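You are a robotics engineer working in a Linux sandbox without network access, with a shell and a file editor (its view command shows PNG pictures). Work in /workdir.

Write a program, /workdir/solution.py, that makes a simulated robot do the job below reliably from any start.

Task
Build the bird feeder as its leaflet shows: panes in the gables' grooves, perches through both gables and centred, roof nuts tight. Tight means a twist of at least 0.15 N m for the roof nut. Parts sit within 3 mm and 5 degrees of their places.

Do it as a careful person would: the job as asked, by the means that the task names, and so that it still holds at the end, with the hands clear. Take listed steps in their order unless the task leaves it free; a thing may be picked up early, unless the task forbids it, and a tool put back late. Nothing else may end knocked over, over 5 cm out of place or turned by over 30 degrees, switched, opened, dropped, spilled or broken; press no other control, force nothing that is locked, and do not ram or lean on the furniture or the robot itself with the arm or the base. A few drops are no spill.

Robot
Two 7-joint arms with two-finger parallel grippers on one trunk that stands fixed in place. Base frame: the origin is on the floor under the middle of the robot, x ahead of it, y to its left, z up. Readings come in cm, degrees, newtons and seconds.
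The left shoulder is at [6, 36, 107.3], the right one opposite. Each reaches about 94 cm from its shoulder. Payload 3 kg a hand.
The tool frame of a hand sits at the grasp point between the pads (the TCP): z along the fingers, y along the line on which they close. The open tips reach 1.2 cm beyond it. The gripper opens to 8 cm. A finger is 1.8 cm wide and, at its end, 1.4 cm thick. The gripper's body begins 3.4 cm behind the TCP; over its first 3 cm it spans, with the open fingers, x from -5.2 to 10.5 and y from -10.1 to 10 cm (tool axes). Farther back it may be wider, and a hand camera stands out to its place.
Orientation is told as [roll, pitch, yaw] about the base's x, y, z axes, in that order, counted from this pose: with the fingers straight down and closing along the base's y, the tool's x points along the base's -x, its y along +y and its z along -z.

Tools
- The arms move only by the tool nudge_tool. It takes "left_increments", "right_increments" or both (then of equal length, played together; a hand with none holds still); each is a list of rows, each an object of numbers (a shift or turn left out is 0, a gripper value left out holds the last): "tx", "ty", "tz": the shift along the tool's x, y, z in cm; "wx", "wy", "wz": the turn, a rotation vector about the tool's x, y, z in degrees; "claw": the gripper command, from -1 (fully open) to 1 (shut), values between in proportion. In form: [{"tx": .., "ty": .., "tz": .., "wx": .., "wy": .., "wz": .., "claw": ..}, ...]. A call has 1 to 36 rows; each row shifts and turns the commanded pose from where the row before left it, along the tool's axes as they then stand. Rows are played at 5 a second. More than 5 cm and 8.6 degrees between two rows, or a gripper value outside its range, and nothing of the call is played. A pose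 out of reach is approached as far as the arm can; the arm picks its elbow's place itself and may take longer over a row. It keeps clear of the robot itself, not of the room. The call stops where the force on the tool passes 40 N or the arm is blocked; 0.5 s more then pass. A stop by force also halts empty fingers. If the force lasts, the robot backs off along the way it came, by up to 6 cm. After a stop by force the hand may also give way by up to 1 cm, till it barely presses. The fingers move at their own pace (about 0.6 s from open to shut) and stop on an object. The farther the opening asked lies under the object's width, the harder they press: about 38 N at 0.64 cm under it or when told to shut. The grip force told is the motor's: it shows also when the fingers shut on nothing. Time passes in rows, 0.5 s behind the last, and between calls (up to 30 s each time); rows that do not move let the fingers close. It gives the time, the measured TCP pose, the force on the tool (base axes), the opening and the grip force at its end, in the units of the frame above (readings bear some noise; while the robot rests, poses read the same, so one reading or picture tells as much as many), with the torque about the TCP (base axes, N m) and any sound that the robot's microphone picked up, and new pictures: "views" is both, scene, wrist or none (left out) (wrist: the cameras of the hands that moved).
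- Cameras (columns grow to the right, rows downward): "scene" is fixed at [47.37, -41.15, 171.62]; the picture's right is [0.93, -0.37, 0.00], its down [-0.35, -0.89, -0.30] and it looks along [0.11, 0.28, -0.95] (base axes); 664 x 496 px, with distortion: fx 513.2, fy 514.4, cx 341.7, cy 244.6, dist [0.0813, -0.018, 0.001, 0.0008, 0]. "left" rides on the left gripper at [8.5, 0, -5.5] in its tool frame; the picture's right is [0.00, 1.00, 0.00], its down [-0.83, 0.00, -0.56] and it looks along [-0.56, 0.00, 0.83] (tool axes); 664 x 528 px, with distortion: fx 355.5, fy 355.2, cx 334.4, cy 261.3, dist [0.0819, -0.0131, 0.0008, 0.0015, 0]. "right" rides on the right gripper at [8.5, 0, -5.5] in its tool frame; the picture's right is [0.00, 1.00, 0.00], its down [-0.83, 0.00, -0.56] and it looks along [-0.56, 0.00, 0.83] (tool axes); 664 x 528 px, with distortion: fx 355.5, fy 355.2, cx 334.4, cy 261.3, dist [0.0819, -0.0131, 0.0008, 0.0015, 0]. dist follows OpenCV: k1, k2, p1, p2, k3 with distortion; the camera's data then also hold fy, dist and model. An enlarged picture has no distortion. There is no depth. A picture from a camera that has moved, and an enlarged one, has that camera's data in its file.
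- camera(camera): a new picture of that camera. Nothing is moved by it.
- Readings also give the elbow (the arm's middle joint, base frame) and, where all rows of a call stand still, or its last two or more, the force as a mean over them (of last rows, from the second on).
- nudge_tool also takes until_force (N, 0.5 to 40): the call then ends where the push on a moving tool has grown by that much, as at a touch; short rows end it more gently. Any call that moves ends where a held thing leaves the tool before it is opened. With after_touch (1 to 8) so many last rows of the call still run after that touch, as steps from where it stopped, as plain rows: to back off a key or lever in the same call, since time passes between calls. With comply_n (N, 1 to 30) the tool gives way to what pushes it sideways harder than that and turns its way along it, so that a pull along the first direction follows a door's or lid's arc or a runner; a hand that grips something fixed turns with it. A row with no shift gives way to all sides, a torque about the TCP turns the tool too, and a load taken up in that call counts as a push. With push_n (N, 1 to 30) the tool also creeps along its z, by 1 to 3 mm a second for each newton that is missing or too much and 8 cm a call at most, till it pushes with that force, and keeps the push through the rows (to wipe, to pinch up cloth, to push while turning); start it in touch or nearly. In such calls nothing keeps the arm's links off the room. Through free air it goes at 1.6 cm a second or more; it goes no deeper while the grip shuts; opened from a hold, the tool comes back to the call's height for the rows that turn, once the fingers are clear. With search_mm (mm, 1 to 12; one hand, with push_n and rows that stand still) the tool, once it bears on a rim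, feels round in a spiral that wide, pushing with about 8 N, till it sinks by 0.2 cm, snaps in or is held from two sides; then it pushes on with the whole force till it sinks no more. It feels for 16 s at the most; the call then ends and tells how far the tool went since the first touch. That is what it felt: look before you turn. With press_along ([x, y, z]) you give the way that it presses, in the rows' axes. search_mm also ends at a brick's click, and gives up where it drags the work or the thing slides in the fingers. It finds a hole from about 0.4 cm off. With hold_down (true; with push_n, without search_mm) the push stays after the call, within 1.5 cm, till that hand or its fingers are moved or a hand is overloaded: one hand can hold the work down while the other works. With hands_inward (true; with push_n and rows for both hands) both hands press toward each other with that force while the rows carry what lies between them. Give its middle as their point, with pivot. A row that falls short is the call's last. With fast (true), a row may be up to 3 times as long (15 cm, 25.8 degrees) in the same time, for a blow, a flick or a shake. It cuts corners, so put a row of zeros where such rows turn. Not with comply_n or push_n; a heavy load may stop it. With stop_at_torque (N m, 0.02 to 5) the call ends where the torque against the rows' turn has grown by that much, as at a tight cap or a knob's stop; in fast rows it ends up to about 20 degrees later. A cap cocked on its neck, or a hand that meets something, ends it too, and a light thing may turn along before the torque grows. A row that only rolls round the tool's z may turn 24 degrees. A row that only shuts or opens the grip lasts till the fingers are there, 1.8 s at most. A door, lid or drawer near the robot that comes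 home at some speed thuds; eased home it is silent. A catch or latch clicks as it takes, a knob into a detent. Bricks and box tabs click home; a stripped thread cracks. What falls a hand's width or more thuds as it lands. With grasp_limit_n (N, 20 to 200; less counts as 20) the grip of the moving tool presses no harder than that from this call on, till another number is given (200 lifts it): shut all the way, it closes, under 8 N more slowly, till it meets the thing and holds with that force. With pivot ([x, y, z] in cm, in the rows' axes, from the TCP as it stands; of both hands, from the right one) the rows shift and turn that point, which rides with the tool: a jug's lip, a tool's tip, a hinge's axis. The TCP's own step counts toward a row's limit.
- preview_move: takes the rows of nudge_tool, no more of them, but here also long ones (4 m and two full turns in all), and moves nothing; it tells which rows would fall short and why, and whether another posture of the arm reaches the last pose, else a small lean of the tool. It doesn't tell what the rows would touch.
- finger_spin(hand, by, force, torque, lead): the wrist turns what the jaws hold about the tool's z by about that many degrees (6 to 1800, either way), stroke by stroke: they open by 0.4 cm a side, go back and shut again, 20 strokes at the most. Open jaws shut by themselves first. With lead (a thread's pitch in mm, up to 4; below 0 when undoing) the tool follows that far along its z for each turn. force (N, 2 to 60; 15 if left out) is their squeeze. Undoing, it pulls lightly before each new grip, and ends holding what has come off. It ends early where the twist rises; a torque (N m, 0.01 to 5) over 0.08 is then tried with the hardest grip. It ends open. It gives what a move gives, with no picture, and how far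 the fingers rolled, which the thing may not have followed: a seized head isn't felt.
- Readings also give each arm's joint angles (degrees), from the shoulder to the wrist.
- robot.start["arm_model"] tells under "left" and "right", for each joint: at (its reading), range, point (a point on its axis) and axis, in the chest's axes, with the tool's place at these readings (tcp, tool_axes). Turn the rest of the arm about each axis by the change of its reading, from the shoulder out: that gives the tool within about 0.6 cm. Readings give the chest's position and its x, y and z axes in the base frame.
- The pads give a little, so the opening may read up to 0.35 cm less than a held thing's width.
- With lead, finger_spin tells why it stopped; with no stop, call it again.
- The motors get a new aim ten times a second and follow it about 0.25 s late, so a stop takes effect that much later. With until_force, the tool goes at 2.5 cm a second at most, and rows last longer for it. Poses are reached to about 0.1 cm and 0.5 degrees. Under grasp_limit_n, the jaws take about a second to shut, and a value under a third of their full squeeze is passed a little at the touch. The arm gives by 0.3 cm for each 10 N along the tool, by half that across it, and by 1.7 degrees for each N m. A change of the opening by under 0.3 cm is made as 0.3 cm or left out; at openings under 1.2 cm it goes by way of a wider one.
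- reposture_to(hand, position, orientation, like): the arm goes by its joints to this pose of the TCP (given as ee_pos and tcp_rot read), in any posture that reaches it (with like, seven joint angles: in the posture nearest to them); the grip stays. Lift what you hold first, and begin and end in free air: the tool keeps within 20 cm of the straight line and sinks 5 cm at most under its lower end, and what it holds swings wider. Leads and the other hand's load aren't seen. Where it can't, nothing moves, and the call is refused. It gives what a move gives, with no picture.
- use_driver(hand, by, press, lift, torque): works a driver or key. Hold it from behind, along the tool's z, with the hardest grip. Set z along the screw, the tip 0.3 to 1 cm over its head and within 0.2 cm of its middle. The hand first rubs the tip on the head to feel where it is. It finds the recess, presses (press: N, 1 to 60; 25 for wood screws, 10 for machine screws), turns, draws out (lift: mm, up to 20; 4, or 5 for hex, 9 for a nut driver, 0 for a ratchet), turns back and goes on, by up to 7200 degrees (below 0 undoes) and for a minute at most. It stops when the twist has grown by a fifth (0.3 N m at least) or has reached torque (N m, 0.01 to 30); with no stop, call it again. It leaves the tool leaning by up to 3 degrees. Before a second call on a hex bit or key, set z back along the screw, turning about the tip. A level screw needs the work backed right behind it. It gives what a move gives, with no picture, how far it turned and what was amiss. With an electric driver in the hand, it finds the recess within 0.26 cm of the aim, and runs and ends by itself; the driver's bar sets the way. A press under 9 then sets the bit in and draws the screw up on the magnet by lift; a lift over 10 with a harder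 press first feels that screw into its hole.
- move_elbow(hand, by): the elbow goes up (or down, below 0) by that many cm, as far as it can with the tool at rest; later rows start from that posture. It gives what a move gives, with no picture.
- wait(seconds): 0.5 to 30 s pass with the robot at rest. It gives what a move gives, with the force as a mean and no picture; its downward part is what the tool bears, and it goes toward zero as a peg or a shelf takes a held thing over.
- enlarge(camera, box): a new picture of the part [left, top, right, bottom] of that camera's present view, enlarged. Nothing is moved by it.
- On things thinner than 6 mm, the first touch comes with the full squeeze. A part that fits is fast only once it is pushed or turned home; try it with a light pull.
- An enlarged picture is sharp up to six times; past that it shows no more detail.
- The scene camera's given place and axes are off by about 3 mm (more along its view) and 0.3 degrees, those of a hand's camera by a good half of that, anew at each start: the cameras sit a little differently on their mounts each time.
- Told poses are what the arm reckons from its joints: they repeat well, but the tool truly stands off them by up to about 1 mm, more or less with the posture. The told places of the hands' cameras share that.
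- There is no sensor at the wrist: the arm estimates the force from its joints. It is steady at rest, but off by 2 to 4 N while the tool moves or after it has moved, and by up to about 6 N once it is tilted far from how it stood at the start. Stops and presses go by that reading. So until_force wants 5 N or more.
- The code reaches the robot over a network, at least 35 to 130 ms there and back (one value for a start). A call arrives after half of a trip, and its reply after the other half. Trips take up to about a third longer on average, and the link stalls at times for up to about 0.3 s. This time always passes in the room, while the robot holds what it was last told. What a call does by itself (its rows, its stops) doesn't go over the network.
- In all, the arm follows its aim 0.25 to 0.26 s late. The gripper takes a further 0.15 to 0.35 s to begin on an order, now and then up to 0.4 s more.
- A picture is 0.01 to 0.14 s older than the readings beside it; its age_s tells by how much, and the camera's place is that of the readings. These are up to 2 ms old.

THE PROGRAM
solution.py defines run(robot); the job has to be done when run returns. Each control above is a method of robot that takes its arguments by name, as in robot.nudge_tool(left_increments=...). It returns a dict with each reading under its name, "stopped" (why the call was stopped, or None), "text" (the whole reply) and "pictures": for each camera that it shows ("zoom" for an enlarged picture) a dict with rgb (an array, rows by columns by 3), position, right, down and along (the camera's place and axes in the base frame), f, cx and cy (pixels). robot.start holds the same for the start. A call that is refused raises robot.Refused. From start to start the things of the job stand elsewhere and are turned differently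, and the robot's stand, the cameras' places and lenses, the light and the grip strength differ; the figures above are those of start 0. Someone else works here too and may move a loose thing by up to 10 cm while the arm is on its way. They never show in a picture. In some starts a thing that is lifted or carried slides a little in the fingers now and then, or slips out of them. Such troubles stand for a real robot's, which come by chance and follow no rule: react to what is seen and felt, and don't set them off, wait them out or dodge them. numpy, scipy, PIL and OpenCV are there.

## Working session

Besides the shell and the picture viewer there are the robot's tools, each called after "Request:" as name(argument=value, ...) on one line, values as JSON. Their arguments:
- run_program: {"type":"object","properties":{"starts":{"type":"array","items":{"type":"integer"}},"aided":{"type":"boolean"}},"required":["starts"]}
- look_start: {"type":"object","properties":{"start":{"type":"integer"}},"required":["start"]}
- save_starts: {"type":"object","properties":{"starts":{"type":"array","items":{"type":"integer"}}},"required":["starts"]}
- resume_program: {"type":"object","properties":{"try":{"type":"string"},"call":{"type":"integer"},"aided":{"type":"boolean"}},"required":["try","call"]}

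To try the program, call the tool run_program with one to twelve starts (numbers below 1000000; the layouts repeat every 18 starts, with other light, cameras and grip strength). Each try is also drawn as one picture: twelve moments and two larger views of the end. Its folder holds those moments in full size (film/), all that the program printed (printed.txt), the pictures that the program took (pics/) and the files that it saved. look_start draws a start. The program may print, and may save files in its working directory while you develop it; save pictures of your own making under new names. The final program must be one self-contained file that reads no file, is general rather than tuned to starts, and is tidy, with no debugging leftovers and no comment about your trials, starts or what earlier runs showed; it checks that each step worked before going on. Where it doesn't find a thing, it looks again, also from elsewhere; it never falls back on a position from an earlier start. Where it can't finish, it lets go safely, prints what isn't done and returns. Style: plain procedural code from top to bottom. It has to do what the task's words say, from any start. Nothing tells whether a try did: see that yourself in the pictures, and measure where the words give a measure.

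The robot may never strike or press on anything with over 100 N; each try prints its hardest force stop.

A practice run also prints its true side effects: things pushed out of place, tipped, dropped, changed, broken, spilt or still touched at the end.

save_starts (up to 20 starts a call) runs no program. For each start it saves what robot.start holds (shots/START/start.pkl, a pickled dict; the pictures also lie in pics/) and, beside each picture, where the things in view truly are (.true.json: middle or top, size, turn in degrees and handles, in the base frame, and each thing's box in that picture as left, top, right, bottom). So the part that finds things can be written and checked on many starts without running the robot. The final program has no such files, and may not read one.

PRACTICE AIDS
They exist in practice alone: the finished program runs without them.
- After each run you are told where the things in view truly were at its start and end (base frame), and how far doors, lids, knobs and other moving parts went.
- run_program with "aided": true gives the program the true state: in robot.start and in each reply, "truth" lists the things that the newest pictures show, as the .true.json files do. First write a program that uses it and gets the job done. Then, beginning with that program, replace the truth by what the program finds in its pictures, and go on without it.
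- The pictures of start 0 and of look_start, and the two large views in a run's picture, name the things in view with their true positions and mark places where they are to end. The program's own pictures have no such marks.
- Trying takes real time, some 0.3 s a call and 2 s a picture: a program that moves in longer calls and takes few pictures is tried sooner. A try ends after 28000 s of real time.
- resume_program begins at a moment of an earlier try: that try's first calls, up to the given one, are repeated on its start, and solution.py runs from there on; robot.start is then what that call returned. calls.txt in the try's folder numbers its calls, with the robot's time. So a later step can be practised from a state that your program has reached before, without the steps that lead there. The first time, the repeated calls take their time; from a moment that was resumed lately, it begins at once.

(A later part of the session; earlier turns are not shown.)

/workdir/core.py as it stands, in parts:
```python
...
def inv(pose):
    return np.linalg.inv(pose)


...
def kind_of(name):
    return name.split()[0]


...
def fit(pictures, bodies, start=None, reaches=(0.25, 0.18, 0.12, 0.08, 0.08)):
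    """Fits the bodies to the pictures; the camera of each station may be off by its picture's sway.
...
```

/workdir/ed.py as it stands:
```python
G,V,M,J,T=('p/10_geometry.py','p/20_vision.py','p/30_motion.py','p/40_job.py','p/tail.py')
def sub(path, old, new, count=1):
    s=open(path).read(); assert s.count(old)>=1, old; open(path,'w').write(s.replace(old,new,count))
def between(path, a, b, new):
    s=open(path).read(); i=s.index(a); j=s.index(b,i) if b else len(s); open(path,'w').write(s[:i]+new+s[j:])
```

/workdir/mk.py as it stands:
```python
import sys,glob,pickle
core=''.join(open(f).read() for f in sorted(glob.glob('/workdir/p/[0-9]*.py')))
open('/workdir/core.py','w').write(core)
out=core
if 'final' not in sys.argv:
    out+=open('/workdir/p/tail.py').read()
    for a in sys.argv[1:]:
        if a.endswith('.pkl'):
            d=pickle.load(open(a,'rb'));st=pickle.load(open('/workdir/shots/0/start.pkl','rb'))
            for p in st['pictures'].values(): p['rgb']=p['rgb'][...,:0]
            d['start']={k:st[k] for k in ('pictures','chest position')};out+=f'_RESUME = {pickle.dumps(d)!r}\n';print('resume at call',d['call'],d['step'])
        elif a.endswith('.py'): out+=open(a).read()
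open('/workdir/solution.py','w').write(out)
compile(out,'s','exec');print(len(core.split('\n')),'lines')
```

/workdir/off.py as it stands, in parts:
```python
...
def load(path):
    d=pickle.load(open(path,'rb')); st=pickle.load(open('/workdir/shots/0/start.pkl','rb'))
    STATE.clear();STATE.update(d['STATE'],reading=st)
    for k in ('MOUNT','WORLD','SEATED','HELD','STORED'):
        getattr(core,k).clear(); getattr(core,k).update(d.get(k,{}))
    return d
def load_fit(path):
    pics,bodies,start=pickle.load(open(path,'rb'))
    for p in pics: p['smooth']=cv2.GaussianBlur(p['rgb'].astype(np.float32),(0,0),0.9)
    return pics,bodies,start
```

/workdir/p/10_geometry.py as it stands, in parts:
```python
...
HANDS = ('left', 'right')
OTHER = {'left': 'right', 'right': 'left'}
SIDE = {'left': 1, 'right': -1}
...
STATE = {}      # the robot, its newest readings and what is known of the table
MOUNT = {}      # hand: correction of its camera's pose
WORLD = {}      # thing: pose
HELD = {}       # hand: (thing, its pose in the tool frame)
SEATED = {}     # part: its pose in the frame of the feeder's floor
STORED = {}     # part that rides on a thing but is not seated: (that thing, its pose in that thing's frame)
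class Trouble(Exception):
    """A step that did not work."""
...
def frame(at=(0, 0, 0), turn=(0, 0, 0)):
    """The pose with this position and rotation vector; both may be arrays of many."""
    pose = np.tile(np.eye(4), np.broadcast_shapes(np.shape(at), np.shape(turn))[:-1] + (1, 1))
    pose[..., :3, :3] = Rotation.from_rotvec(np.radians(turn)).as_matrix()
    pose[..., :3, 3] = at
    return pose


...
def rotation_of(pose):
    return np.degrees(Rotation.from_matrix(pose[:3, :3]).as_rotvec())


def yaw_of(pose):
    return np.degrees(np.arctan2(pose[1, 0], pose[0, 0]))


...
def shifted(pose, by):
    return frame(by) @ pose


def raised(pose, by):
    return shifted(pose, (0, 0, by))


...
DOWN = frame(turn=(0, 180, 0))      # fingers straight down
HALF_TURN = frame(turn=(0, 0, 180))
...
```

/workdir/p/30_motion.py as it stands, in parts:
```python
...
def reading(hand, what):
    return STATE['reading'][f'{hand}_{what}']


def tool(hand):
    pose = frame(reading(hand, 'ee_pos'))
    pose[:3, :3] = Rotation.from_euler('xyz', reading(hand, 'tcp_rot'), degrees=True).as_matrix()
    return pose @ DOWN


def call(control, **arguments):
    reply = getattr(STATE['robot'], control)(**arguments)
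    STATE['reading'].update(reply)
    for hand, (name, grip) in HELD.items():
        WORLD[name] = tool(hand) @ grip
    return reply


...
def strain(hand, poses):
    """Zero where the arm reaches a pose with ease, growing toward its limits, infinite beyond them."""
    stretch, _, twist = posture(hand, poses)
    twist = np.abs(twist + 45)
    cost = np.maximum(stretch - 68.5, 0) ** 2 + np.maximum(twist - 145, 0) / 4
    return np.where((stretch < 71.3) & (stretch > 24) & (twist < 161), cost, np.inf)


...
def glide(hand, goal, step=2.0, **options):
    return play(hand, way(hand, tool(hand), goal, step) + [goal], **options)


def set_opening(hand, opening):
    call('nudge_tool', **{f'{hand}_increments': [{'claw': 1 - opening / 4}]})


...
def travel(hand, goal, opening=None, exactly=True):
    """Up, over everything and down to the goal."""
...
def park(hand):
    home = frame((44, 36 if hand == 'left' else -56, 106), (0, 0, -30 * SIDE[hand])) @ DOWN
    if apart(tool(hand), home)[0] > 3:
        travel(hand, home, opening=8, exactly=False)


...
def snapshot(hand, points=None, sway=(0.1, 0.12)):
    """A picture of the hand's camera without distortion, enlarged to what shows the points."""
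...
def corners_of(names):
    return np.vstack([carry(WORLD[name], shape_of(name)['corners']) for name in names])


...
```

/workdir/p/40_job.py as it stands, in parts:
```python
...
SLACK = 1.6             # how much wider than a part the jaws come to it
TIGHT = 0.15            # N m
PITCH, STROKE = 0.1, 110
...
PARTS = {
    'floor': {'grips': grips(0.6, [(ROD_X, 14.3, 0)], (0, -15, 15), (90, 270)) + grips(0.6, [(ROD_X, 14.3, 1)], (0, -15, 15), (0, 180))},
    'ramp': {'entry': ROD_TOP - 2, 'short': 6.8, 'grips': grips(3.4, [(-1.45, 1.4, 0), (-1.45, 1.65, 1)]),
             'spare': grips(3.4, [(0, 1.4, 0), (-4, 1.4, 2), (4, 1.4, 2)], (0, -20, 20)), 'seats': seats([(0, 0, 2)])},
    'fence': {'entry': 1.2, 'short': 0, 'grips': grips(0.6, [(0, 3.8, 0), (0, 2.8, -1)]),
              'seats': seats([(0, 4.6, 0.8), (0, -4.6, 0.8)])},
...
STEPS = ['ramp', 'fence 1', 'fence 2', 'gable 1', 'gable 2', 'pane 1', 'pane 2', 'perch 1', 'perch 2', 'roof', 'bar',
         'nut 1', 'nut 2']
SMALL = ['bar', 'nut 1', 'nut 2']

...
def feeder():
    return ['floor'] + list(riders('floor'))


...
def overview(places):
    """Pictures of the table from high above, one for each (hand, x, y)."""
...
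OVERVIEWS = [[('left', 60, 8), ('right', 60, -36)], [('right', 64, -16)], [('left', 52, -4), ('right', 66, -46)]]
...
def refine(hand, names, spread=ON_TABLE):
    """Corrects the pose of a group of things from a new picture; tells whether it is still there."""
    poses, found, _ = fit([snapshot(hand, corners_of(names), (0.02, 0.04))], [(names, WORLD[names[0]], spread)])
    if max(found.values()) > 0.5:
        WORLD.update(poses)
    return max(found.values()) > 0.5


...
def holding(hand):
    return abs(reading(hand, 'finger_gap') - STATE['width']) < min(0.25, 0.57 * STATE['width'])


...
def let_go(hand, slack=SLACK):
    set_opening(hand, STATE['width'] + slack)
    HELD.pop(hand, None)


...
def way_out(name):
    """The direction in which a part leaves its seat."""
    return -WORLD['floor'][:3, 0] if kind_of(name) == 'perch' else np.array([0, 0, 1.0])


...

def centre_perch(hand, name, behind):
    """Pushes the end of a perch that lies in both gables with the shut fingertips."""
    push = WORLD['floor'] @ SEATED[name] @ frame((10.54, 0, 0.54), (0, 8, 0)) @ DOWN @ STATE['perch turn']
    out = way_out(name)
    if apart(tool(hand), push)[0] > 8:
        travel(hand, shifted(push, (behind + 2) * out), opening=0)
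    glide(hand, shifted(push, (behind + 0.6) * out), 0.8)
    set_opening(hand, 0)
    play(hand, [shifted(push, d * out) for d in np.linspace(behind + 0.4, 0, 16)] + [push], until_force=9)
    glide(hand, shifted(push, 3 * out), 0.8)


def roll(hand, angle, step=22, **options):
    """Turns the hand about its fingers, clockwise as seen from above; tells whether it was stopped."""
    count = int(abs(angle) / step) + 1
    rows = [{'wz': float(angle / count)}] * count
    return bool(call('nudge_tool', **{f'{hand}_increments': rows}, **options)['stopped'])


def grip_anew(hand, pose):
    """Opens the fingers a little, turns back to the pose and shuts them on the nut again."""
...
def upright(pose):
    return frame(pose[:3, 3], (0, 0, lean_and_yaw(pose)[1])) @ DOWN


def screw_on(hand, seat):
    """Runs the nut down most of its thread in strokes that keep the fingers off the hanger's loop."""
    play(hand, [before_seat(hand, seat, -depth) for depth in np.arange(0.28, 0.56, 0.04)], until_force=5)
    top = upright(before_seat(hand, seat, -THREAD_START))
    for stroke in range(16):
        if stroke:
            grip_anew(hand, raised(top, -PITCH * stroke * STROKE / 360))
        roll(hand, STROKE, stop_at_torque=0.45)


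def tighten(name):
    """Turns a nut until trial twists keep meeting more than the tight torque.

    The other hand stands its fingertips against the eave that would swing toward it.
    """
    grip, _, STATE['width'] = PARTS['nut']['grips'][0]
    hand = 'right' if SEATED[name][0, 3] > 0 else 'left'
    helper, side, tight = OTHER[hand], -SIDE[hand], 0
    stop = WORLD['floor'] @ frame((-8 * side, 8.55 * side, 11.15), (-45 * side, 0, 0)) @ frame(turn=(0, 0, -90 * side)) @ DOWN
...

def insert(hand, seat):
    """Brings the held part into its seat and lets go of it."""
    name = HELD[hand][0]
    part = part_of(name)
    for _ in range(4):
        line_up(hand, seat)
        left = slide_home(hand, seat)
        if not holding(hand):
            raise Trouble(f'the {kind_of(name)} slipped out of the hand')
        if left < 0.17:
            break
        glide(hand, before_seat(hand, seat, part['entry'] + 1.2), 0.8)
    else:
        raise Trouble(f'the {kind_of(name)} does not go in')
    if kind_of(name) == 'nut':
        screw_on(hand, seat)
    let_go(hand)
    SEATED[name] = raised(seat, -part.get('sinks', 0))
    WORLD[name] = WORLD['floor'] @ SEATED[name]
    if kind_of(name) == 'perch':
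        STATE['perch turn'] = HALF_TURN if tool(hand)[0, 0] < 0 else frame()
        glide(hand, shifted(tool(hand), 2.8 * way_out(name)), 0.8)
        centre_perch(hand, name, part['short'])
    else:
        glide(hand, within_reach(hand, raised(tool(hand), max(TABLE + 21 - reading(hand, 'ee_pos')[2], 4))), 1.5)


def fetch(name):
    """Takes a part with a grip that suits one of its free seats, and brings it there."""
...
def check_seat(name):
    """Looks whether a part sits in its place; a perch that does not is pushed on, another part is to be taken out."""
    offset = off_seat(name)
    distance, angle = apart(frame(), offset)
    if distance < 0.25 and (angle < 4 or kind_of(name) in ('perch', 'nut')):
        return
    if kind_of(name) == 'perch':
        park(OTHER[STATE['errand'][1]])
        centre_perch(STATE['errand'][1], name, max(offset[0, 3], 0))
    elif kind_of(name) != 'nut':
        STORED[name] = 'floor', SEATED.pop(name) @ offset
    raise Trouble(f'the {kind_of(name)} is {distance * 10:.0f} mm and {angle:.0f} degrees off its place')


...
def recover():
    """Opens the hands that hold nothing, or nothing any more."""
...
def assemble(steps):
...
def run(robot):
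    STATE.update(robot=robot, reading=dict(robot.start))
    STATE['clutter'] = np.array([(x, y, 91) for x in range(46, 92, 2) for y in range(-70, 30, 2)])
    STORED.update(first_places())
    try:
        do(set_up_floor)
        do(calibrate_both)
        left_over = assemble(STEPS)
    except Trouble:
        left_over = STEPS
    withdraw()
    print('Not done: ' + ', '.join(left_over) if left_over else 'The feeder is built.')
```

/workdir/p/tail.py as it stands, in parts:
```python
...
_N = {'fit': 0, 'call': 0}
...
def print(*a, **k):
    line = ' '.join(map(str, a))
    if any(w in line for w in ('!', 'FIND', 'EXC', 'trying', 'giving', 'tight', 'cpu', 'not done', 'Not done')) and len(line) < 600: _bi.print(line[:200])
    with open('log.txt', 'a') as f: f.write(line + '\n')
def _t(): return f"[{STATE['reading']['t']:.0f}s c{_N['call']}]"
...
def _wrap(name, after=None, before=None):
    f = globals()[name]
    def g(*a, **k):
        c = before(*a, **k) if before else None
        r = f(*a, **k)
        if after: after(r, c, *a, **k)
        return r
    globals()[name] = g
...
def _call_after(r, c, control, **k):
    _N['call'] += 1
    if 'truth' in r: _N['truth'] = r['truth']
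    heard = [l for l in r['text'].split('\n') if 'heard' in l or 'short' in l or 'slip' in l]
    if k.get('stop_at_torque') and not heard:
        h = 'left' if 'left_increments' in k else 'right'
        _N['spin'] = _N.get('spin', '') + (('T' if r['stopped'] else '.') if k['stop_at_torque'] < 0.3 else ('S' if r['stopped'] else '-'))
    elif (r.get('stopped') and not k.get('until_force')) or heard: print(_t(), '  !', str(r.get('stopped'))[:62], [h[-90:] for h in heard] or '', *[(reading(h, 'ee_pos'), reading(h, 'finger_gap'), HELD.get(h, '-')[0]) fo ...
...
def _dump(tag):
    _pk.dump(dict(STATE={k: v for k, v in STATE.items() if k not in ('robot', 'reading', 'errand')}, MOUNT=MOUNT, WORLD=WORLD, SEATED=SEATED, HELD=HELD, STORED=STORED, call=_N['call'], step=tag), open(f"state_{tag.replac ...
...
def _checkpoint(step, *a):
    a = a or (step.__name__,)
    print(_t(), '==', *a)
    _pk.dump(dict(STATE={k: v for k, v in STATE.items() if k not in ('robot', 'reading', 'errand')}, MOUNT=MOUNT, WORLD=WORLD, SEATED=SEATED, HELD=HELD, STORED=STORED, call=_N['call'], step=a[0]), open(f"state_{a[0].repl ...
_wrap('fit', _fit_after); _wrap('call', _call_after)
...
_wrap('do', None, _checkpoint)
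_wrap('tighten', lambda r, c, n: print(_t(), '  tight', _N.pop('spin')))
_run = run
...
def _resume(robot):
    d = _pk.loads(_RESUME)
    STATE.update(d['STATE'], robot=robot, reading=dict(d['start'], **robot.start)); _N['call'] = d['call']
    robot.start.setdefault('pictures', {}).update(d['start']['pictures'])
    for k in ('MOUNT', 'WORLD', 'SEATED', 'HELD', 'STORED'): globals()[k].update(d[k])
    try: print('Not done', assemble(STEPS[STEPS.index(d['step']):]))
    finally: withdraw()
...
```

View /tmp/a.png

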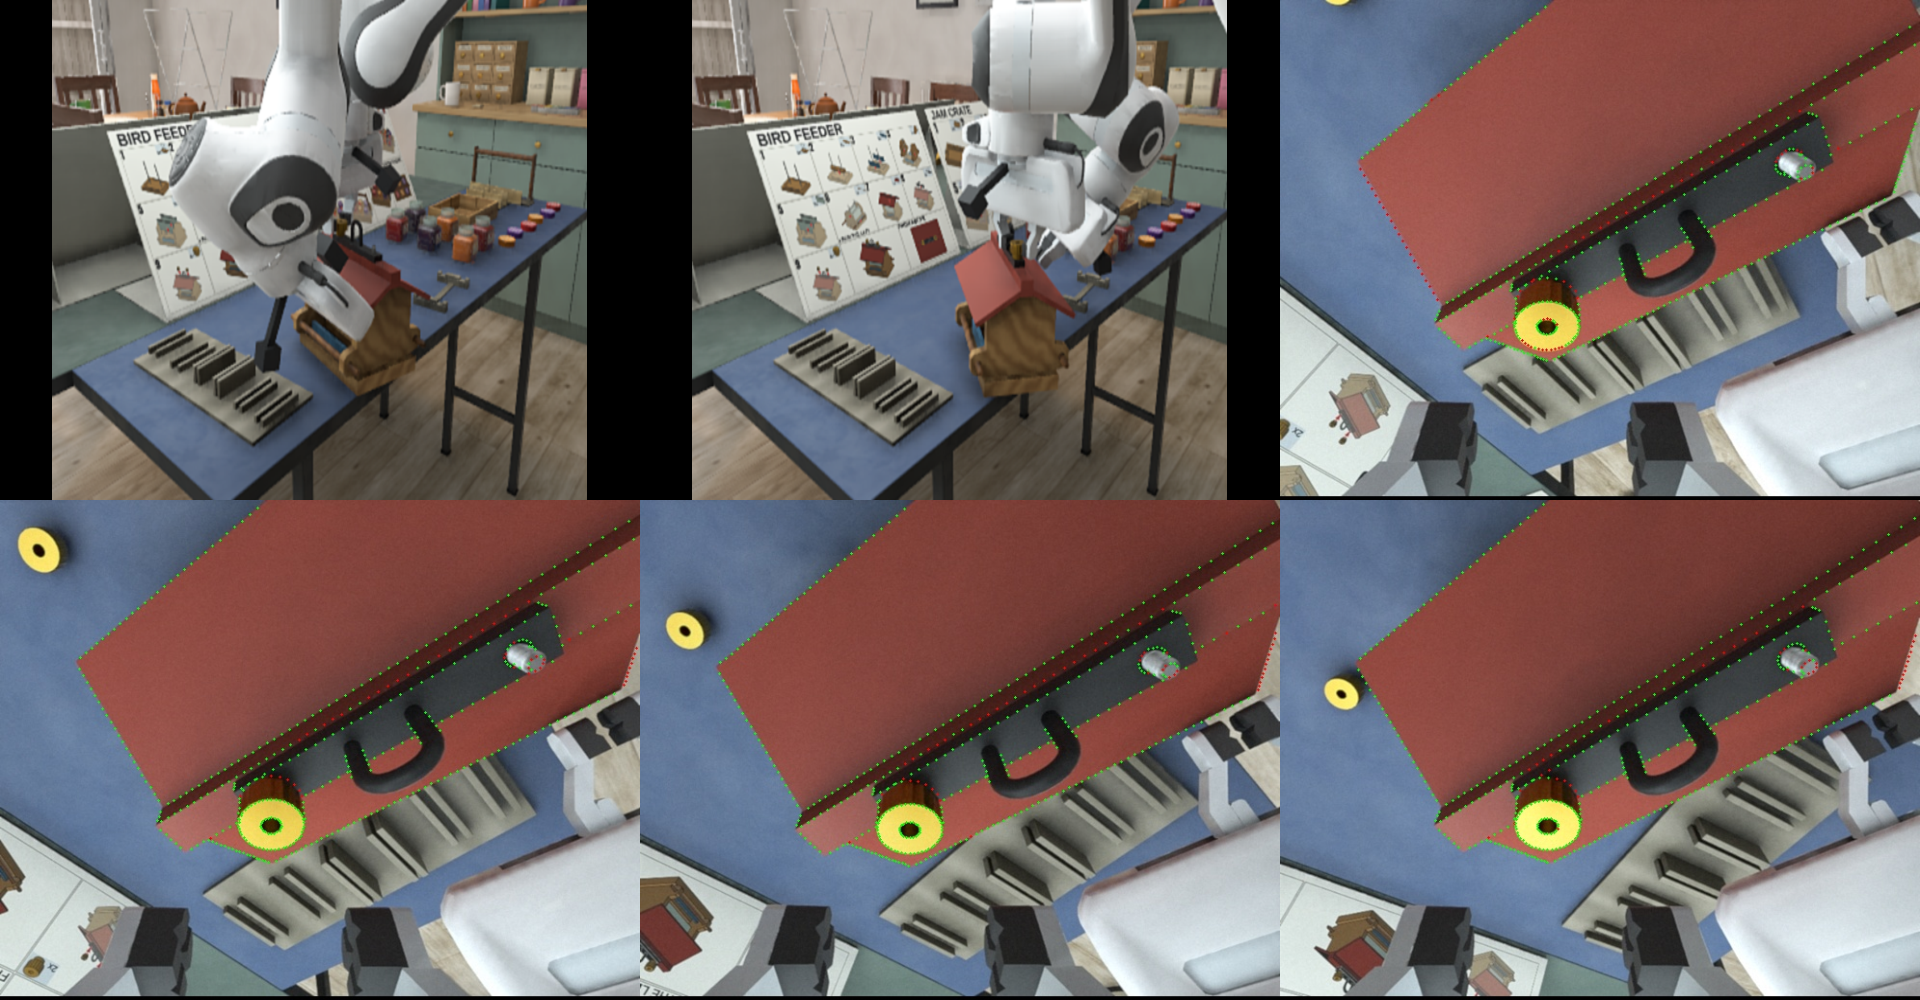

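```bash
cd /workdir && grep -h -a "tight" runs/*/printed.txt | cut -c1-140 | tail -40; grep -a -E "seat perch" runs/02[1-6]*/log.txt | cut -c1-120
```

```text
[1207s c551]   tight ----------------.-.-.-.-.-.-T-T-T-T- [58.65, -7.82, 91.48]
[1529s c755]   tight ----------------.-.-.-.-.-.-.-T-TST-T- [67.13, -9.56, 91.49]
[1358s c601]   tight ----------------.-.-.-.-.-T-T-T-T-
[1276s c559]   tight ----------------.-.-.-.-.-.-T-TST-T-
[1377s c608]   tight .-T-TST-TS
[1471s c668]   tight ----------------.-.-.-.-TST-T-TSTST-T-T-TST-TSTST-TST-TS
[1903s c934]   tight ----------------T-.-.-.-.STST-TS.ST-T-TST-.ST-TSTSTSTSTS
runs/021_start38/log.txt:[775s c300]   seat perch 1 [-0. -0.  0.] [ 0.  0. -0.]
runs/021_start38/log.txt:[958s c369]   seat perch 2 [-0.  0.  0.] [ 0.  0. -0.]
runs/021_start41/log.txt:[705s c283]   seat perch 1 [0. 0. 0.] [0. 0. 0.]
runs/021_start41/log.txt:[794s c319]   seat perch 2 [0. 0. 0.] [ 0.  0. -0.]
runs/023_start47/log.txt:[765s c287]   seat perch 1 [-0.09  0.01 -0.01] [-0.   -0.12 -0.44]
runs/023_start47/log.txt:[854s c322]   seat perch 2 [-0.01 -0.02 -0.01] [-0.01 -0.14 -0.26]
runs/023_start53/log.txt:[735s c279]   seat perch 1 [ 0.1  -0.01 -0.02] [-0.01 -0.32  0.06]
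runs/023_start53/log.txt:[814s c311]   seat perch 2 [ 0.02 -0.05 -0.02] [-0.01 -0.09  0.55]
runs/024_start58/log.txt:[804s c318]   seat perch 1 [ 0.08 -0.03 -0.01] [-0.01 -0.11  0.21]
runs/024_start58/log.txt:[893s c352]   seat perch 2 [ 0.03 -0.05  0.01] [-0.01 -0.18 -0.51]
runs/024_start65/log.txt:[775s c293]   seat perch 1 [-0.11 -0.02  0.  ] [-0.   -0.12 -0.25]
runs/024_start65/log.txt:[859s c326]   seat perch 2 [-0.08 -0.02 -0.  ] [-0.01 -0.13  0.13]
runs/024_start71/log.txt:[761s c294]   seat perch 1 [-0.08 -0.02  0.02] [ 0.   -0.18 -0.44]
runs/024_start71/log.txt:[844s c328]   seat perch 2 [-0.04 -0.01 -0.01] [-0.   -0.01  0.53]
```

```bash
cd /workdir && cat off.py && cat > t10.py <<'E'
import sys
from off import *
import core as c
for f in sys.argv[1:]:
    pics,bodies,st=load_fit(f)
    names=[n for n in st if c.kind_of(n) not in('rack','rest') and np.linalg.norm(st[n][:2,3]-st['floor'][:2,3])<8]
    poses=c.fit(pics,[(names,st['floor'],c.ON_TABLE)],st)[0]
    for n in ('perch 1','perch 2'):
        p,found,_=c.fit(pics,[([n],poses[n],(0.6,.05,.05,.1,.3,.3)),([m for m in names if m!=n],poses['floor'],np.divide(c.ON_TABLE,4))],poses)
        print(f,n,found[n],(c.inv(p['floor'])@p[n])[:3,3])
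E
python t10.py runs/026_start71/fit002.pkl runs/026_start71/fit008.pkl runs/026_start71/fit010.pkl runs/026_start71/fit015.pkl
```

```text
# offline helper: load a state checkpoint into core
import pickle, numpy as np, importlib, core
from core import *
np.set_printoptions(precision=2, suppress=True, linewidth=200)
def load(path):
    d=pickle.load(open(path,'rb')); st=pickle.load(open('/workdir/shots/0/start.pkl','rb'))
    STATE.clear();STATE.update(d['STATE'],reading=st)
    for k in ('MOUNT','WORLD','SEATED','HELD','STORED'):
        getattr(core,k).clear(); getattr(core,k).update(d.get(k,{}))
    return d
def load_fit(path):
    pics,bodies,start=pickle.load(open(path,'rb'))
    for p in pics: p['smooth']=cv2.GaussianBlur(p['rgb'].astype(np.float32),(0,0),0.9)
    return pics,bodies,start
runs/026_start71/fit002.pkl perch 1 0.9416666666666667 [0.09 6.41 3.68]
runs/026_start71/fit002.pkl perch 2 0.0 [ 0.  -6.4  3.7]
runs/026_start71/fit008.pkl perch 1 0.7647058823529411 [0.04 6.44 3.7 ]
runs/026_start71/fit008.pkl perch 2 0.9299363057324841 [-0.22 -6.39  3.7 ]
runs/026_start71/fit010.pkl perch 1 0.7457627118644068 [0.06 6.44 3.67]
runs/026_start71/fit010.pkl perch 2 0.6666666666666666 [-0.3  -6.36  3.7 ]
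runs/026_start71/fit015.pkl perch 1 0.7099236641221374 [-0.3   6.52  3.66]
runs/026_start71/fit015.pkl perch 2 0.8026315789473685 [-0.62 -6.39  3.68]
```

```bash
cd /workdir && cp -r p src/p_0300 && cat > e.py <<'E'
from ed import *
between(J,'def centre_perch(','def roll(','''def nearest_hand(poses):
    return min(HANDS, key=lambda hand: np.max(strain(hand, poses)) + abs(poses[0][1, 3] - 36 * SIDE[hand]) / 40)


def centre_perch(name, sticks_out):
    """Takes a perch that lies in both gables by its near end and slides it to the middle."""
    out, STATE['width'] = way_out(name), 0.9
    goal = WORLD['floor'] @ frame(SEATED[name][:3, 3] - (9.4, 0, 0), (0, -48, 0)) @ DOWN @ HALF_TURN
    start, hand = shifted(goal, sticks_out * out), nearest_hand(goal[None])
    park(OTHER[hand])
    travel(hand, shifted(start, 5 * out), opening=STATE['width'] + SLACK)
    glide(hand, start, 0.8, until_force=9)
    set_opening(hand, 0)
    if holding(hand):
        glide(hand, shifted(tool(hand), -sticks_out * out), 0.3, until_force=12)
    let_go(hand)
    glide(hand, shifted(goal, 6 * out))


''')
sub(J,'range(16):\n        if stroke','range(19):\n        if stroke')
between(J,'def tighten(','def insert(','''def dragged(hand, name):
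    """Whether the nut in the fingers has taken the feeder round with it."""
    poses, _, _ = fit([snapshot(hand, corners_of(feeder()), (0.02, 0.04))], [(feeder(), WORLD[name], (0.1, 0.1, 0.04, 0.1, 0.1, 10))])
    turned = yaw_of(inv(WORLD['floor']) @ poses['floor']) < -4
    if turned:
        WORLD.update(poses)
    return turned


def tighten(name):
    """Turns a nut until trial twists keep meeting the tight torque, or it drags the feeder, which takes more."""
    grip, _, STATE['width'] = PARTS['nut']['grips'][0]
    hand = nearest_hand(WORLD[name] @ grip @ frame(turn=[(0, 0, 0), (0, 0, STROKE)]))
    park(OTHER[hand])
    travel(hand, raised(WORLD[name] @ grip, 5), opening=STATE['width'] + SLACK)
    if not refine(hand, feeder()):
        raise Trouble('the feeder is not where it was')
    pose, met, tight = upright(WORLD[name] @ grip), [], False
    if glide(hand, pose, 0.8, until_force=9):
        raise Trouble('the hand met something on its way to the nut')
    while not tight and len(met) < 20:
        grip_anew(hand, pose)
        met.append(roll(hand, 10, 8, stop_at_torque=TIGHT + 0.02))
        tight = dragged(hand, name)
        for _ in range(1 if met[-1] else 6):
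            if not tight:
                roll(hand, 16, 9, stop_at_torque=0.45)
                tight = dragged(hand, name)
        tight = tight or sum(met[-5:]) > 3
    let_go(hand)
    glide(hand, raised(tool(hand), 5), 1.5)
    if not tight:
        raise Trouble('the nut does not get tight')


''')
sub(J,"""        STATE['perch turn'] = HALF_TURN if tool(hand)[0, 0] < 0 else frame()
        glide(hand, shifted(tool(hand), 2.8 * way_out(name)), 0.8)
        centre_perch(hand, name, part['short'])
""","""        glide(hand, shifted(tool(hand), 3 * way_out(name)), 0.8)
        centre_perch(name, part['short'])
""")
sub(J,"""        park(OTHER[STATE['errand'][1]])
        centre_perch(STATE['errand'][1], name, max(offset[0, 3], 0))
""","""        centre_perch(name, offset[0, 3])
""")
sub(J,"if distance < 0.25 and (angle < 4 or kind_of(name) in ('perch', 'nut')):","if distance < (0.17 if kind_of(name) == 'perch' else 0.25) and (angle < 4 or kind_of(name) in ('perch', 'nut')):")
sub(J,"a perch that does not is pushed on,","a perch that does not is centred,")
sub(J,"left_over = assemble(STEPS)","left_over = assemble(STEPS + LAST_CHECKS)")
sub(J,"SMALL = [","LAST_CHECKS = ['nut 1', 'perch 1', 'perch 2']      # tightening the other nut may have disturbed these\nSMALL = [")
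sub(T,"assemble(STEPS[STEPS.index(d['step']):])","assemble(STEPS[STEPS.index(d['step']):] + LAST_CHECKS)")
sub(T,"_wrap('tighten',","_wrap('dragged', lambda r, c, *a: _N.update(spin=_N.get('spin', '') + ('D%d' % (c - yaw_of(WORLD['floor'])) if r else '')), lambda *a: yaw_of(WORLD['floor']))\n_wrap('tighten',")
sub(T,"""    _pk.dump(dict(STATE={k: v for k, v in STATE.items() if k not in ('robot', 'reading', 'errand')}, MOUNT=MOUNT, WORLD=WORLD, SEATED=SEATED, HELD=HELD, STORED=STORED, call=_N['call'], step=a[0]), open(f"state_{a[0].replace(' ','')}.pkl", 'wb'))""","""    _N.setdefault('done', []).append(a[0])
    if _N['done'].count(a[0]) == 1: _dump(a[0])""")
sub(T,"_N.pop('spin'))","_N.pop('spin').lstrip('-'), reading('right', 'grasp_force'), _N.get('grip'))")
sub(T,"    _N['call'] += 1\n","    _N['call'] += 1\n    _N['grip'] = max(_N.get('grip', 0), reading('left', 'grasp_force'), reading('right', 'grasp_force'))\n")
sub(T,"reading('right', 'grasp_force'), _N.get('grip'))","_N.get('grip'))")
E
python e.py && python mk.py runs/024_start71/state_perch1.pkl
```

```text
resume at call 261 perch 1
1443 lines
```

Request:
resume_program(try="024_start71", call=261)

```text
start 71: the program ran to its end; ended at 1617 s after 470 calls; force stops 0; side effects: none; picture: runs/027_start71/film.png
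truly, at the start (base frame, cm): feeder floor middle [72.4, -19.8, 82.3], turned -1.0 degrees; gable middle [77.6, 7.9, 80.6], turned 2.0 degrees; seed fence middle [58.9, 7.1, 76.2], turned -88.0 degrees; window pane middle [67.6, 7.5, 78.1], turned -88.0 degrees; perch middle [56.8, -39.5, 75.6], turned -83.0 degrees; gable middle [83.6, 8.1, 80.6], turned 2.0 degrees; seed fence middle [63.1, 7.3, 76.2], turned -88.0 degrees; window pane middle [72.2, 7.6, 78.1], turned -88.0 degrees; perch middle [61.0, -39.0, 75.6], turned -83.0 degrees; seed ramp middle [67.7, -36.6, 75.0], turned -91.0 degrees; roof middle [81.1, -38.0, 76.6], turned -90.0 degrees; hanger bar middle [68.9, -5.3, 76.0], turned 15.0 degrees; roof nut middle [86.9, -24.0, 74.9], turned -179.0 degrees; roof nut middle [54.3, 5.7, 74.9], turned 1.0 degrees; dowel rest middle [58.9, -39.2, 74.8], turned -83.0 degrees; board rack middle [71.3, 7.6, 75.5], turned -88.0 degrees
truly, at the end (base frame, cm): feeder floor middle [62.8, -10.1, 82.3], turned -32.0 degrees; gable middle [68.6, -13.7, 80.8], turned -32.0 degrees; seed fence middle [65.2, -6.2, 76.4], turned -32.0 degrees; window pane middle [64.2, -7.9, 81.9], turned -31.0 degrees; perch middle [59.5, -15.6, 77.7], turned -31.0 degrees; gable middle [57.0, -6.6, 80.8], turned 148.0 degrees; seed fence middle [60.4, -14.1, 76.4], turned -32.0 degrees; window pane middle [61.5, -12.3, 81.9], turned -31.0 degrees; perch middle [66.3, -4.7, 77.7], turned -32.0 degrees; seed ramp middle [62.8, -10.1, 77.0], turned -31.0 degrees; roof middle [62.8, -10.1, 86.1], turned 149.0 degrees; hanger bar middle [62.8, -10.1, 90.8], turned 149.0 degrees; roof nut middle [66.5, -12.4, 90.5], turned 91.0 degrees; roof nut middle [59.1, -7.8, 90.5], turned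 -131.0 degrees; apricot jam jar middle [63.5, -58.0, 77.3], turned -86.0 degrees; strawberry jam jar middle [63.5, -66.7, 77.3], turned -96.0 degrees
[1256s c530]   tight .----D5 39.8
[1497s c686]   tight .------.----D18 39.8
[1546s c709]   tight T-D7 39.8
Not done []
cpu 109 end [1617s c731]
```

```bash
cd /workdir && grep -a -E "seat|==|!" runs/027_start71/log.txt | cut -c1-150; grep -a -l "left the\|slipped\|lost" runs/*/log.txt; grep -a -B3 -A1 -E "  ! " runs/0{19,20,21,24}_start{37,39,58,70}/log.txt 2>/dev/null | grep -a -E "took|  ! " | cut -c1-250
```

```text
[678s c261] == perch 1
[778s c300]   seat perch 1 [-0.05  0.05 -0.01] [-0.   -0.1  -0.03]
[778s c300] == perch 2
[880s c337]   seat perch 2 [-0.01  0.02 -0.  ] [-0.   -0.1   0.34]
[880s c337] == roof
[960s c367]   seat roof [0.03 0.07 0.02] [ 0.08  0.04 -0.06]
[960s c367] == bar
[1039s c395]   seat bar [ 0.07  0.05 -0.02] [-0.24 -0.   -0.22]
[1039s c395] == nut 1
[1264s c534]   seat nut 1 [-0.02 -0.02  0.01] [ 0.   -0.38 -0.  ]
[1264s c534] == nut 2
[1505s c690]   seat nut 2 [ 0.04  0.06 -0.01] [ 0.41 -0.48  0.  ]
[1505s c690] == nut 1
[1553s c713]   seat nut 1 [-0.01 -0.04 -0.  ] [ 0.29 -0.27 -0.  ]
[1553s c713] == perch 1
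[1579s c721]   seat perch 1 [-0.07 -0.02  0.  ] [0.   0.1  0.06]
[1579s c721] == perch 2
[1606s c729]   seat perch 2 [-0.05  0.07  0.04] [0.01 0.01 0.44]
runs/021_start39/log.txt
runs/024_start58/log.txt
runs/024_start70/log.txt
runs/021_start39/log.txt-[246s c96]   took ramp gap 3.28 28.5
runs/021_start39/log.txt:[247s c97]   ! stopped in row 4 (right hand): the held thing left the tool; t  ([63.23, -36.91, 85.73], 0.0, 'ramp')
runs/021_start39/log.txt-[677s c271]   took pane 2 gap 0.25 29.2
runs/021_start39/log.txt:[679s c272]   ! stopped in row 9 (left hand): the held thing left the tool; th  ([66.03, 5.07, 98.4], 0.0, 'pane 2')
runs/021_start39/log.txt-[779s c315]   took perch 1 gap 0.78 28.4
runs/021_start39/log.txt:[820s c331]   ! None [' arm can: row 6 (row 6: the arm would meet the other arm; short by 0.6 cm and 0.0 degrees)'] ([44.3, -7.52, 92.29], 8.01, '-')
runs/021_start39/log.txt:[821s c332]   ! None [' arm can: row 2 (row 2: the arm would meet the other arm; short by 0.5 cm and 1.0 degrees)'] ([44.36, -7.86, 92.38], 8.01, '-')
runs/024_start58/log.txt-[75s c25]   took nut 1 gap 2.07 26.9
runs/024_start58/log.txt:[76s c26]   ! stopped in row 7 (right hand): the held thing left the tool; t  ([64.5, -19.81, 78.8], 0.0, 'nut 1')
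runs/024_start58/log.txt:[76s c26]   ! off goal right [ 67.  -24.   77.9] [ 0. -0.  0.] 0.0 by [ 4.96 28.7 ] joints [ 23.  36.  -8. 113.   9.  32.  38.] pred [54. 11. 11.]
runs/024_start58/log.txt-[998s c391]   took bar gap 1.52 27.4
runs/024_start58/log.txt:[1000s c392]   ! stopped in row 6 (right hand): the held thing left the tool; t  ([63.96, -48.07, 88.47], 0.0, 'bar')
runs/024_start58/log.txt:[1000s c392]   ! off goal right [63.03 -9.91 93.15] [0. 0. 0.] -0.0 by [38.46 45.13] joints [ 15.  25. -27. 118.  17.  41. -68.] pred [54. 25. 25.]
runs/024_start70/log.txt:[182s c65]   ! stopped in row 6 (right hand): the held thing left the tool; t  ([72.98, -42.66, 77.48], 0.0, 'ramp')
runs/024_start70/log.txt-[217s c80]   took ramp gap 3.31 35.9
runs/024_start70/log.txt:[218s c81]   ! stopped in row 7 (right hand): the held thing left the tool; t ['heard: thud'] ([72.91, -42.73, 90.79], 0.0, 'ramp')
runs/024_start70/log.txt:[218s c81]   ! off goal right [ 66.58 -11.93  93.17] [-0.  0.  0.] -0.0 by [31.53 67.19] joints [-139.  -51.  121.   95.   48.   63.   35.] pred [57. 22. 22.]
runs/024_start70/log.txt-[359s c136]   took fence 1 gap 0.48 36.1
runs/024_start70/log.txt:[364s c137]   ! stopped in row 22 (left hand): the held thing left the tool; t ['heard: thud'] ([67.3, -5.73, 93.14], 0.0, 'fence 1')
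runs/024_start70/log.txt:[364s c137]   ! off goal left [68.01 -7.29 81.  ] [-0.  0.  0.] -0.0 by [12.26 12.25] joints [30. 43.  6. 75. -5. 62. 24.] pred [ 67. -35.  35.]
```

```bash
cd /workdir && cat >> p/tail.py <<'E'
_DROP = {}
_play = play
def play(hand, poses, opening=None, **options):
    name = HELD.get(hand, (None,))[0]
    if name in _DROP and _sys._getframe(1).f_code.co_name == '_travel_' + '' or (name in _DROP and _sys._getframe(1).f_code.co_name == 'travel'):
        k = max(1, min(int(_DROP.pop(name) * min(len(poses) - 6, 27)), len(poses) - 4)); rows = []
        for before, after in zip([tool(hand)] + poses, poses[:k + 3]):
            step = inv(before) @ after
            rows.append(dict(zip(('tx', 'ty', 'tz', 'wx', 'wy', 'wz'), map(float, np.concatenate([step[:3, 3], rotation_of(step)])))))
        rows[k]['claw'] = max(-1, 1 - (reading(hand, 'finger_gap') + 1.2) / 4)
        call('nudge_tool', **{f'{hand}_increments': rows}); call('wait', seconds=0.5)
        print(_t(), '! DROP', name, 'row', k, 'of', len(poses), 'at', reading(hand, 'ee_pos'))
        set_opening(hand, 0)
        return True
    return _play(hand, poses, opening, **options)
def _slim(pics): return [{k: v for k, v in p.items() if k not in ('smooth', 'hue', 'light')} for p in pics]
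E
sed -i "s/if name in _DROP and _sys._getframe(1).f_code.co_name == '_travel_' + '' or (name in _DROP and _sys._getframe(1).f_code.co_name == 'travel'):/if name in _DROP and _sys._getframe(1).f_code.co_name == 'travel':/" p/tail.py
cat > x6.py <<'E'
def assemble(steps):
    rng = np.random.default_rng(int(WORLD['rack'][0, 3] * 100))
    steps = steps[:4] if steps[0] == 'fence 1' else steps[:8]
    before = overview(OVERVIEWS[0])
    for name in steps:
        _DROP[name] = rng.uniform(0.15, 1)
        world = dict(WORLD)
        try: fetch(name)
        except Trouble as t: print('!', t) if 'stopped' not in str(t) else None
        if name in _DROP: continue
        last = WORLD[name]; recover()
        after = overview(OVERVIEWS[0])
        old, truth = _N.get('old', []), STATE['robot'].camera(camera='scene').get('truth') ; _N['call'] += 1
        _pk.dump(dict(name=name, before=_slim(before), after=_slim(after), WORLD=dict(WORLD), last=last, truth=truth, was=world, SEATED=dict(SEATED), STORED=dict(STORED), MOUNT=dict(MOUNT), call=_N['call'],
                 STATE={k: v for k, v in STATE.items() if k not in ('robot', 'reading', 'errand')}), open(f"drop_{name.replace(' ', '')}.pkl", 'wb'))
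        before = after
    return []
def withdraw(): pass
E
python mk.py runs/024_start71/state_fence1.pkl x6.py; ls runs/02[345]*/state_{fence1,pane1}.pkl
```

```text
resume at call 80 fence 1
1443 lines
runs/023_start40/state_fence1.pkl
runs/023_start47/state_fence1.pkl
runs/023_start47/state_pane1.pkl
runs/023_start52/state_fence1.pkl
runs/023_start53/state_fence1.pkl
runs/023_start53/state_pane1.pkl
runs/024_start58/state_fence1.pkl
runs/024_start58/state_pane1.pkl
runs/024_start65/state_fence1.pkl
runs/024_start65/state_pane1.pkl
runs/024_start70/state_fence1.pkl
runs/024_start71/state_fence1.pkl
runs/024_start71/state_pane1.pkl
```

Request:
resume_program(try="024_start71", call=80, aided=true)

```text
start 71: the program ran to its end; ended at 360 s after 75 calls; force stops 0; side effects: none; picture: runs/028_start71/film.png
truly, at the start (base frame, cm): feeder floor middle [72.4, -19.8, 82.3], turned -1.0 degrees; gable middle [77.6, 7.9, 80.6], turned 2.0 degrees; seed fence middle [58.9, 7.1, 76.2], turned -88.0 degrees; window pane middle [67.6, 7.5, 78.1], turned -88.0 degrees; perch middle [56.8, -39.5, 75.6], turned -83.0 degrees; gable middle [83.6, 8.1, 80.6], turned 2.0 degrees; seed fence middle [63.1, 7.3, 76.2], turned -88.0 degrees; window pane middle [72.2, 7.6, 78.1], turned -88.0 degrees; perch middle [61.0, -39.0, 75.6], turned -83.0 degrees; seed ramp middle [67.7, -36.6, 75.0], turned -91.0 degrees; roof middle [81.1, -38.0, 76.6], turned -90.0 degrees; hanger bar middle [68.9, -5.3, 76.0], turned 15.0 degrees; roof nut middle [86.9, -24.0, 74.9], turned -179.0 degrees; roof nut middle [54.3, 5.7, 74.9], turned 1.0 degrees; dowel rest middle [58.9, -39.2, 74.8], turned -83.0 degrees; board rack middle [71.3, 7.6, 75.5],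 turned -88.0 degrees
truly, at the end (base frame, cm): feeder floor middle [63.0, -10.0, 82.3], turned 1.0 degrees; gable middle [74.9, 0.6, 80.5], turned 1.0 degrees; seed fence middle [57.2, 3.8, 75.2], turned -83.0 degrees; window pane middle [67.6, 7.5, 78.1], turned -88.0 degrees; perch middle [56.8, -39.5, 75.6], turned -83.0 degrees; gable middle [87.5, 8.6, 75.7], turned -178.0 degrees; seed fence middle [61.4, 6.1, 75.9], turned -78.0 degrees; window pane middle [72.2, 7.7, 78.1], turned -88.0 degrees; perch middle [61.0, -39.0, 75.6], turned -83.0 degrees; seed ramp middle [63.0, -10.0, 77.0], turned 2.0 degrees; roof middle [81.1, -38.0, 76.6], turned -90.0 degrees; hanger bar middle [63.1, 17.9, 76.0], turned 0.0 degrees; roof nut middle [86.9, -24.0, 74.9], turned -179.0 degrees; roof nut middle [54.3, 5.7, 74.9], turned 1.0 degrees; dowel rest middle [58.9, -39.2, 74.8], turned -83.0 degrees; board rack middle [71.2, 7.6, 75.5], turned -88.0 degrees
[259s c96]   ! None ['heard: thud'] ([60.2, 2.9, 91.1], 1.71, 'fence 1')
[260s c97] ! DROP fence 1 row 9 of 30 at [60.19, 2.91, 91.11]
[262s c98]   ! off goal left [62.96 -5.35 80.98] [ 0. -0.  0.] 1.0 by [13.36 58.13] joints [ 23.  26.   9. 108.  -6.  47. -23.] pred [ 62. -36.  37.]
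[289s c113]   ! None ['heard: thud'] ([63.12, 5.02, 91.04], 1.67, 'fence 2')
[290s c114] ! DROP fence 2 row 7 of 30 at [63.12, 5.03, 91.05]
[291s c115]   ! off goal left [62.96 -5.35 80.98] [ 0. -0.  0.] 1.0 by [14.46 72.63] joints [ 21.  28.   8. 104.  -5.  48. -40.] pred [ 62. -36.  37.]
[320s c131]   ! None ['heard: thud'] ([72.68, 0.62, 100.62], 2.36, 'gable 1')
[322s c132] ! DROP gable 1 row 10 of 27 at [72.65, 0.6, 100.59]
[323s c133]   ! off goal left [69.75 -5.98 86.39] [ 0. -0.  0.] -89.0 by [15.91  0.45] joints [ 21.  44.  11.  64.  -8.  73. -58.] pred [ 68. -33. -56.]
[350s c147]   ! None ['heard: thud'] ([82.04, 10.43, 100.59], 2.36, 'gable 2')
[351s c148] ! DROP gable 2 row 6 of 28 at [82.04, 10.42, 100.59]
[352s c149]   ! off goal left [69.75 -5.98 86.39] [-30.  -0.  -0.] -89.0 by [24.94  1.29] joints [  3.  50.  17.  58.  17.  65. -81.] pred [ 63. -30. -89.]
Not done []
cpu 2 end [360s c155]
```

```bash
cd /workdir && cat > t11.py <<'E'
import sys,pickle,cv2,numpy as np,glob
fs=sys.argv[1:]
d=pickle.load(open(fs[-1],'rb'))
im=np.hstack([p['rgb'][...,::-1] for p in d['after']])
cv2.imwrite('/tmp/a.png',cv2.resize(im,None,fx=1.4,fy=1.4,interpolation=cv2.INTER_CUBIC))
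print(d['truth'] and d['truth'][:2])
E
python t11.py runs/028_start71/drop_gable2.pkl; python mk.py runs/024_start71/state_pane1.pkl x6.py
```

```text
[{'name': 'feeder floor', 'centre': [63.0, -10.0, 82.3], 'size': [17.0, 11.4, 16.6], 'yaw': 1.0, 'tilt': 0, 'foot_top_z': [74.0, 90.5]}, {'name': 'gable', 'centre': [74.9, 0.6, 80.5], 'size': [1.2, 15.0, 11.9], 'yaw': 1.0, 'tilt': 8, 'foot_top_z': [73.5, 87.4]}]
resume at call 212 pane 1
1443 lines
```

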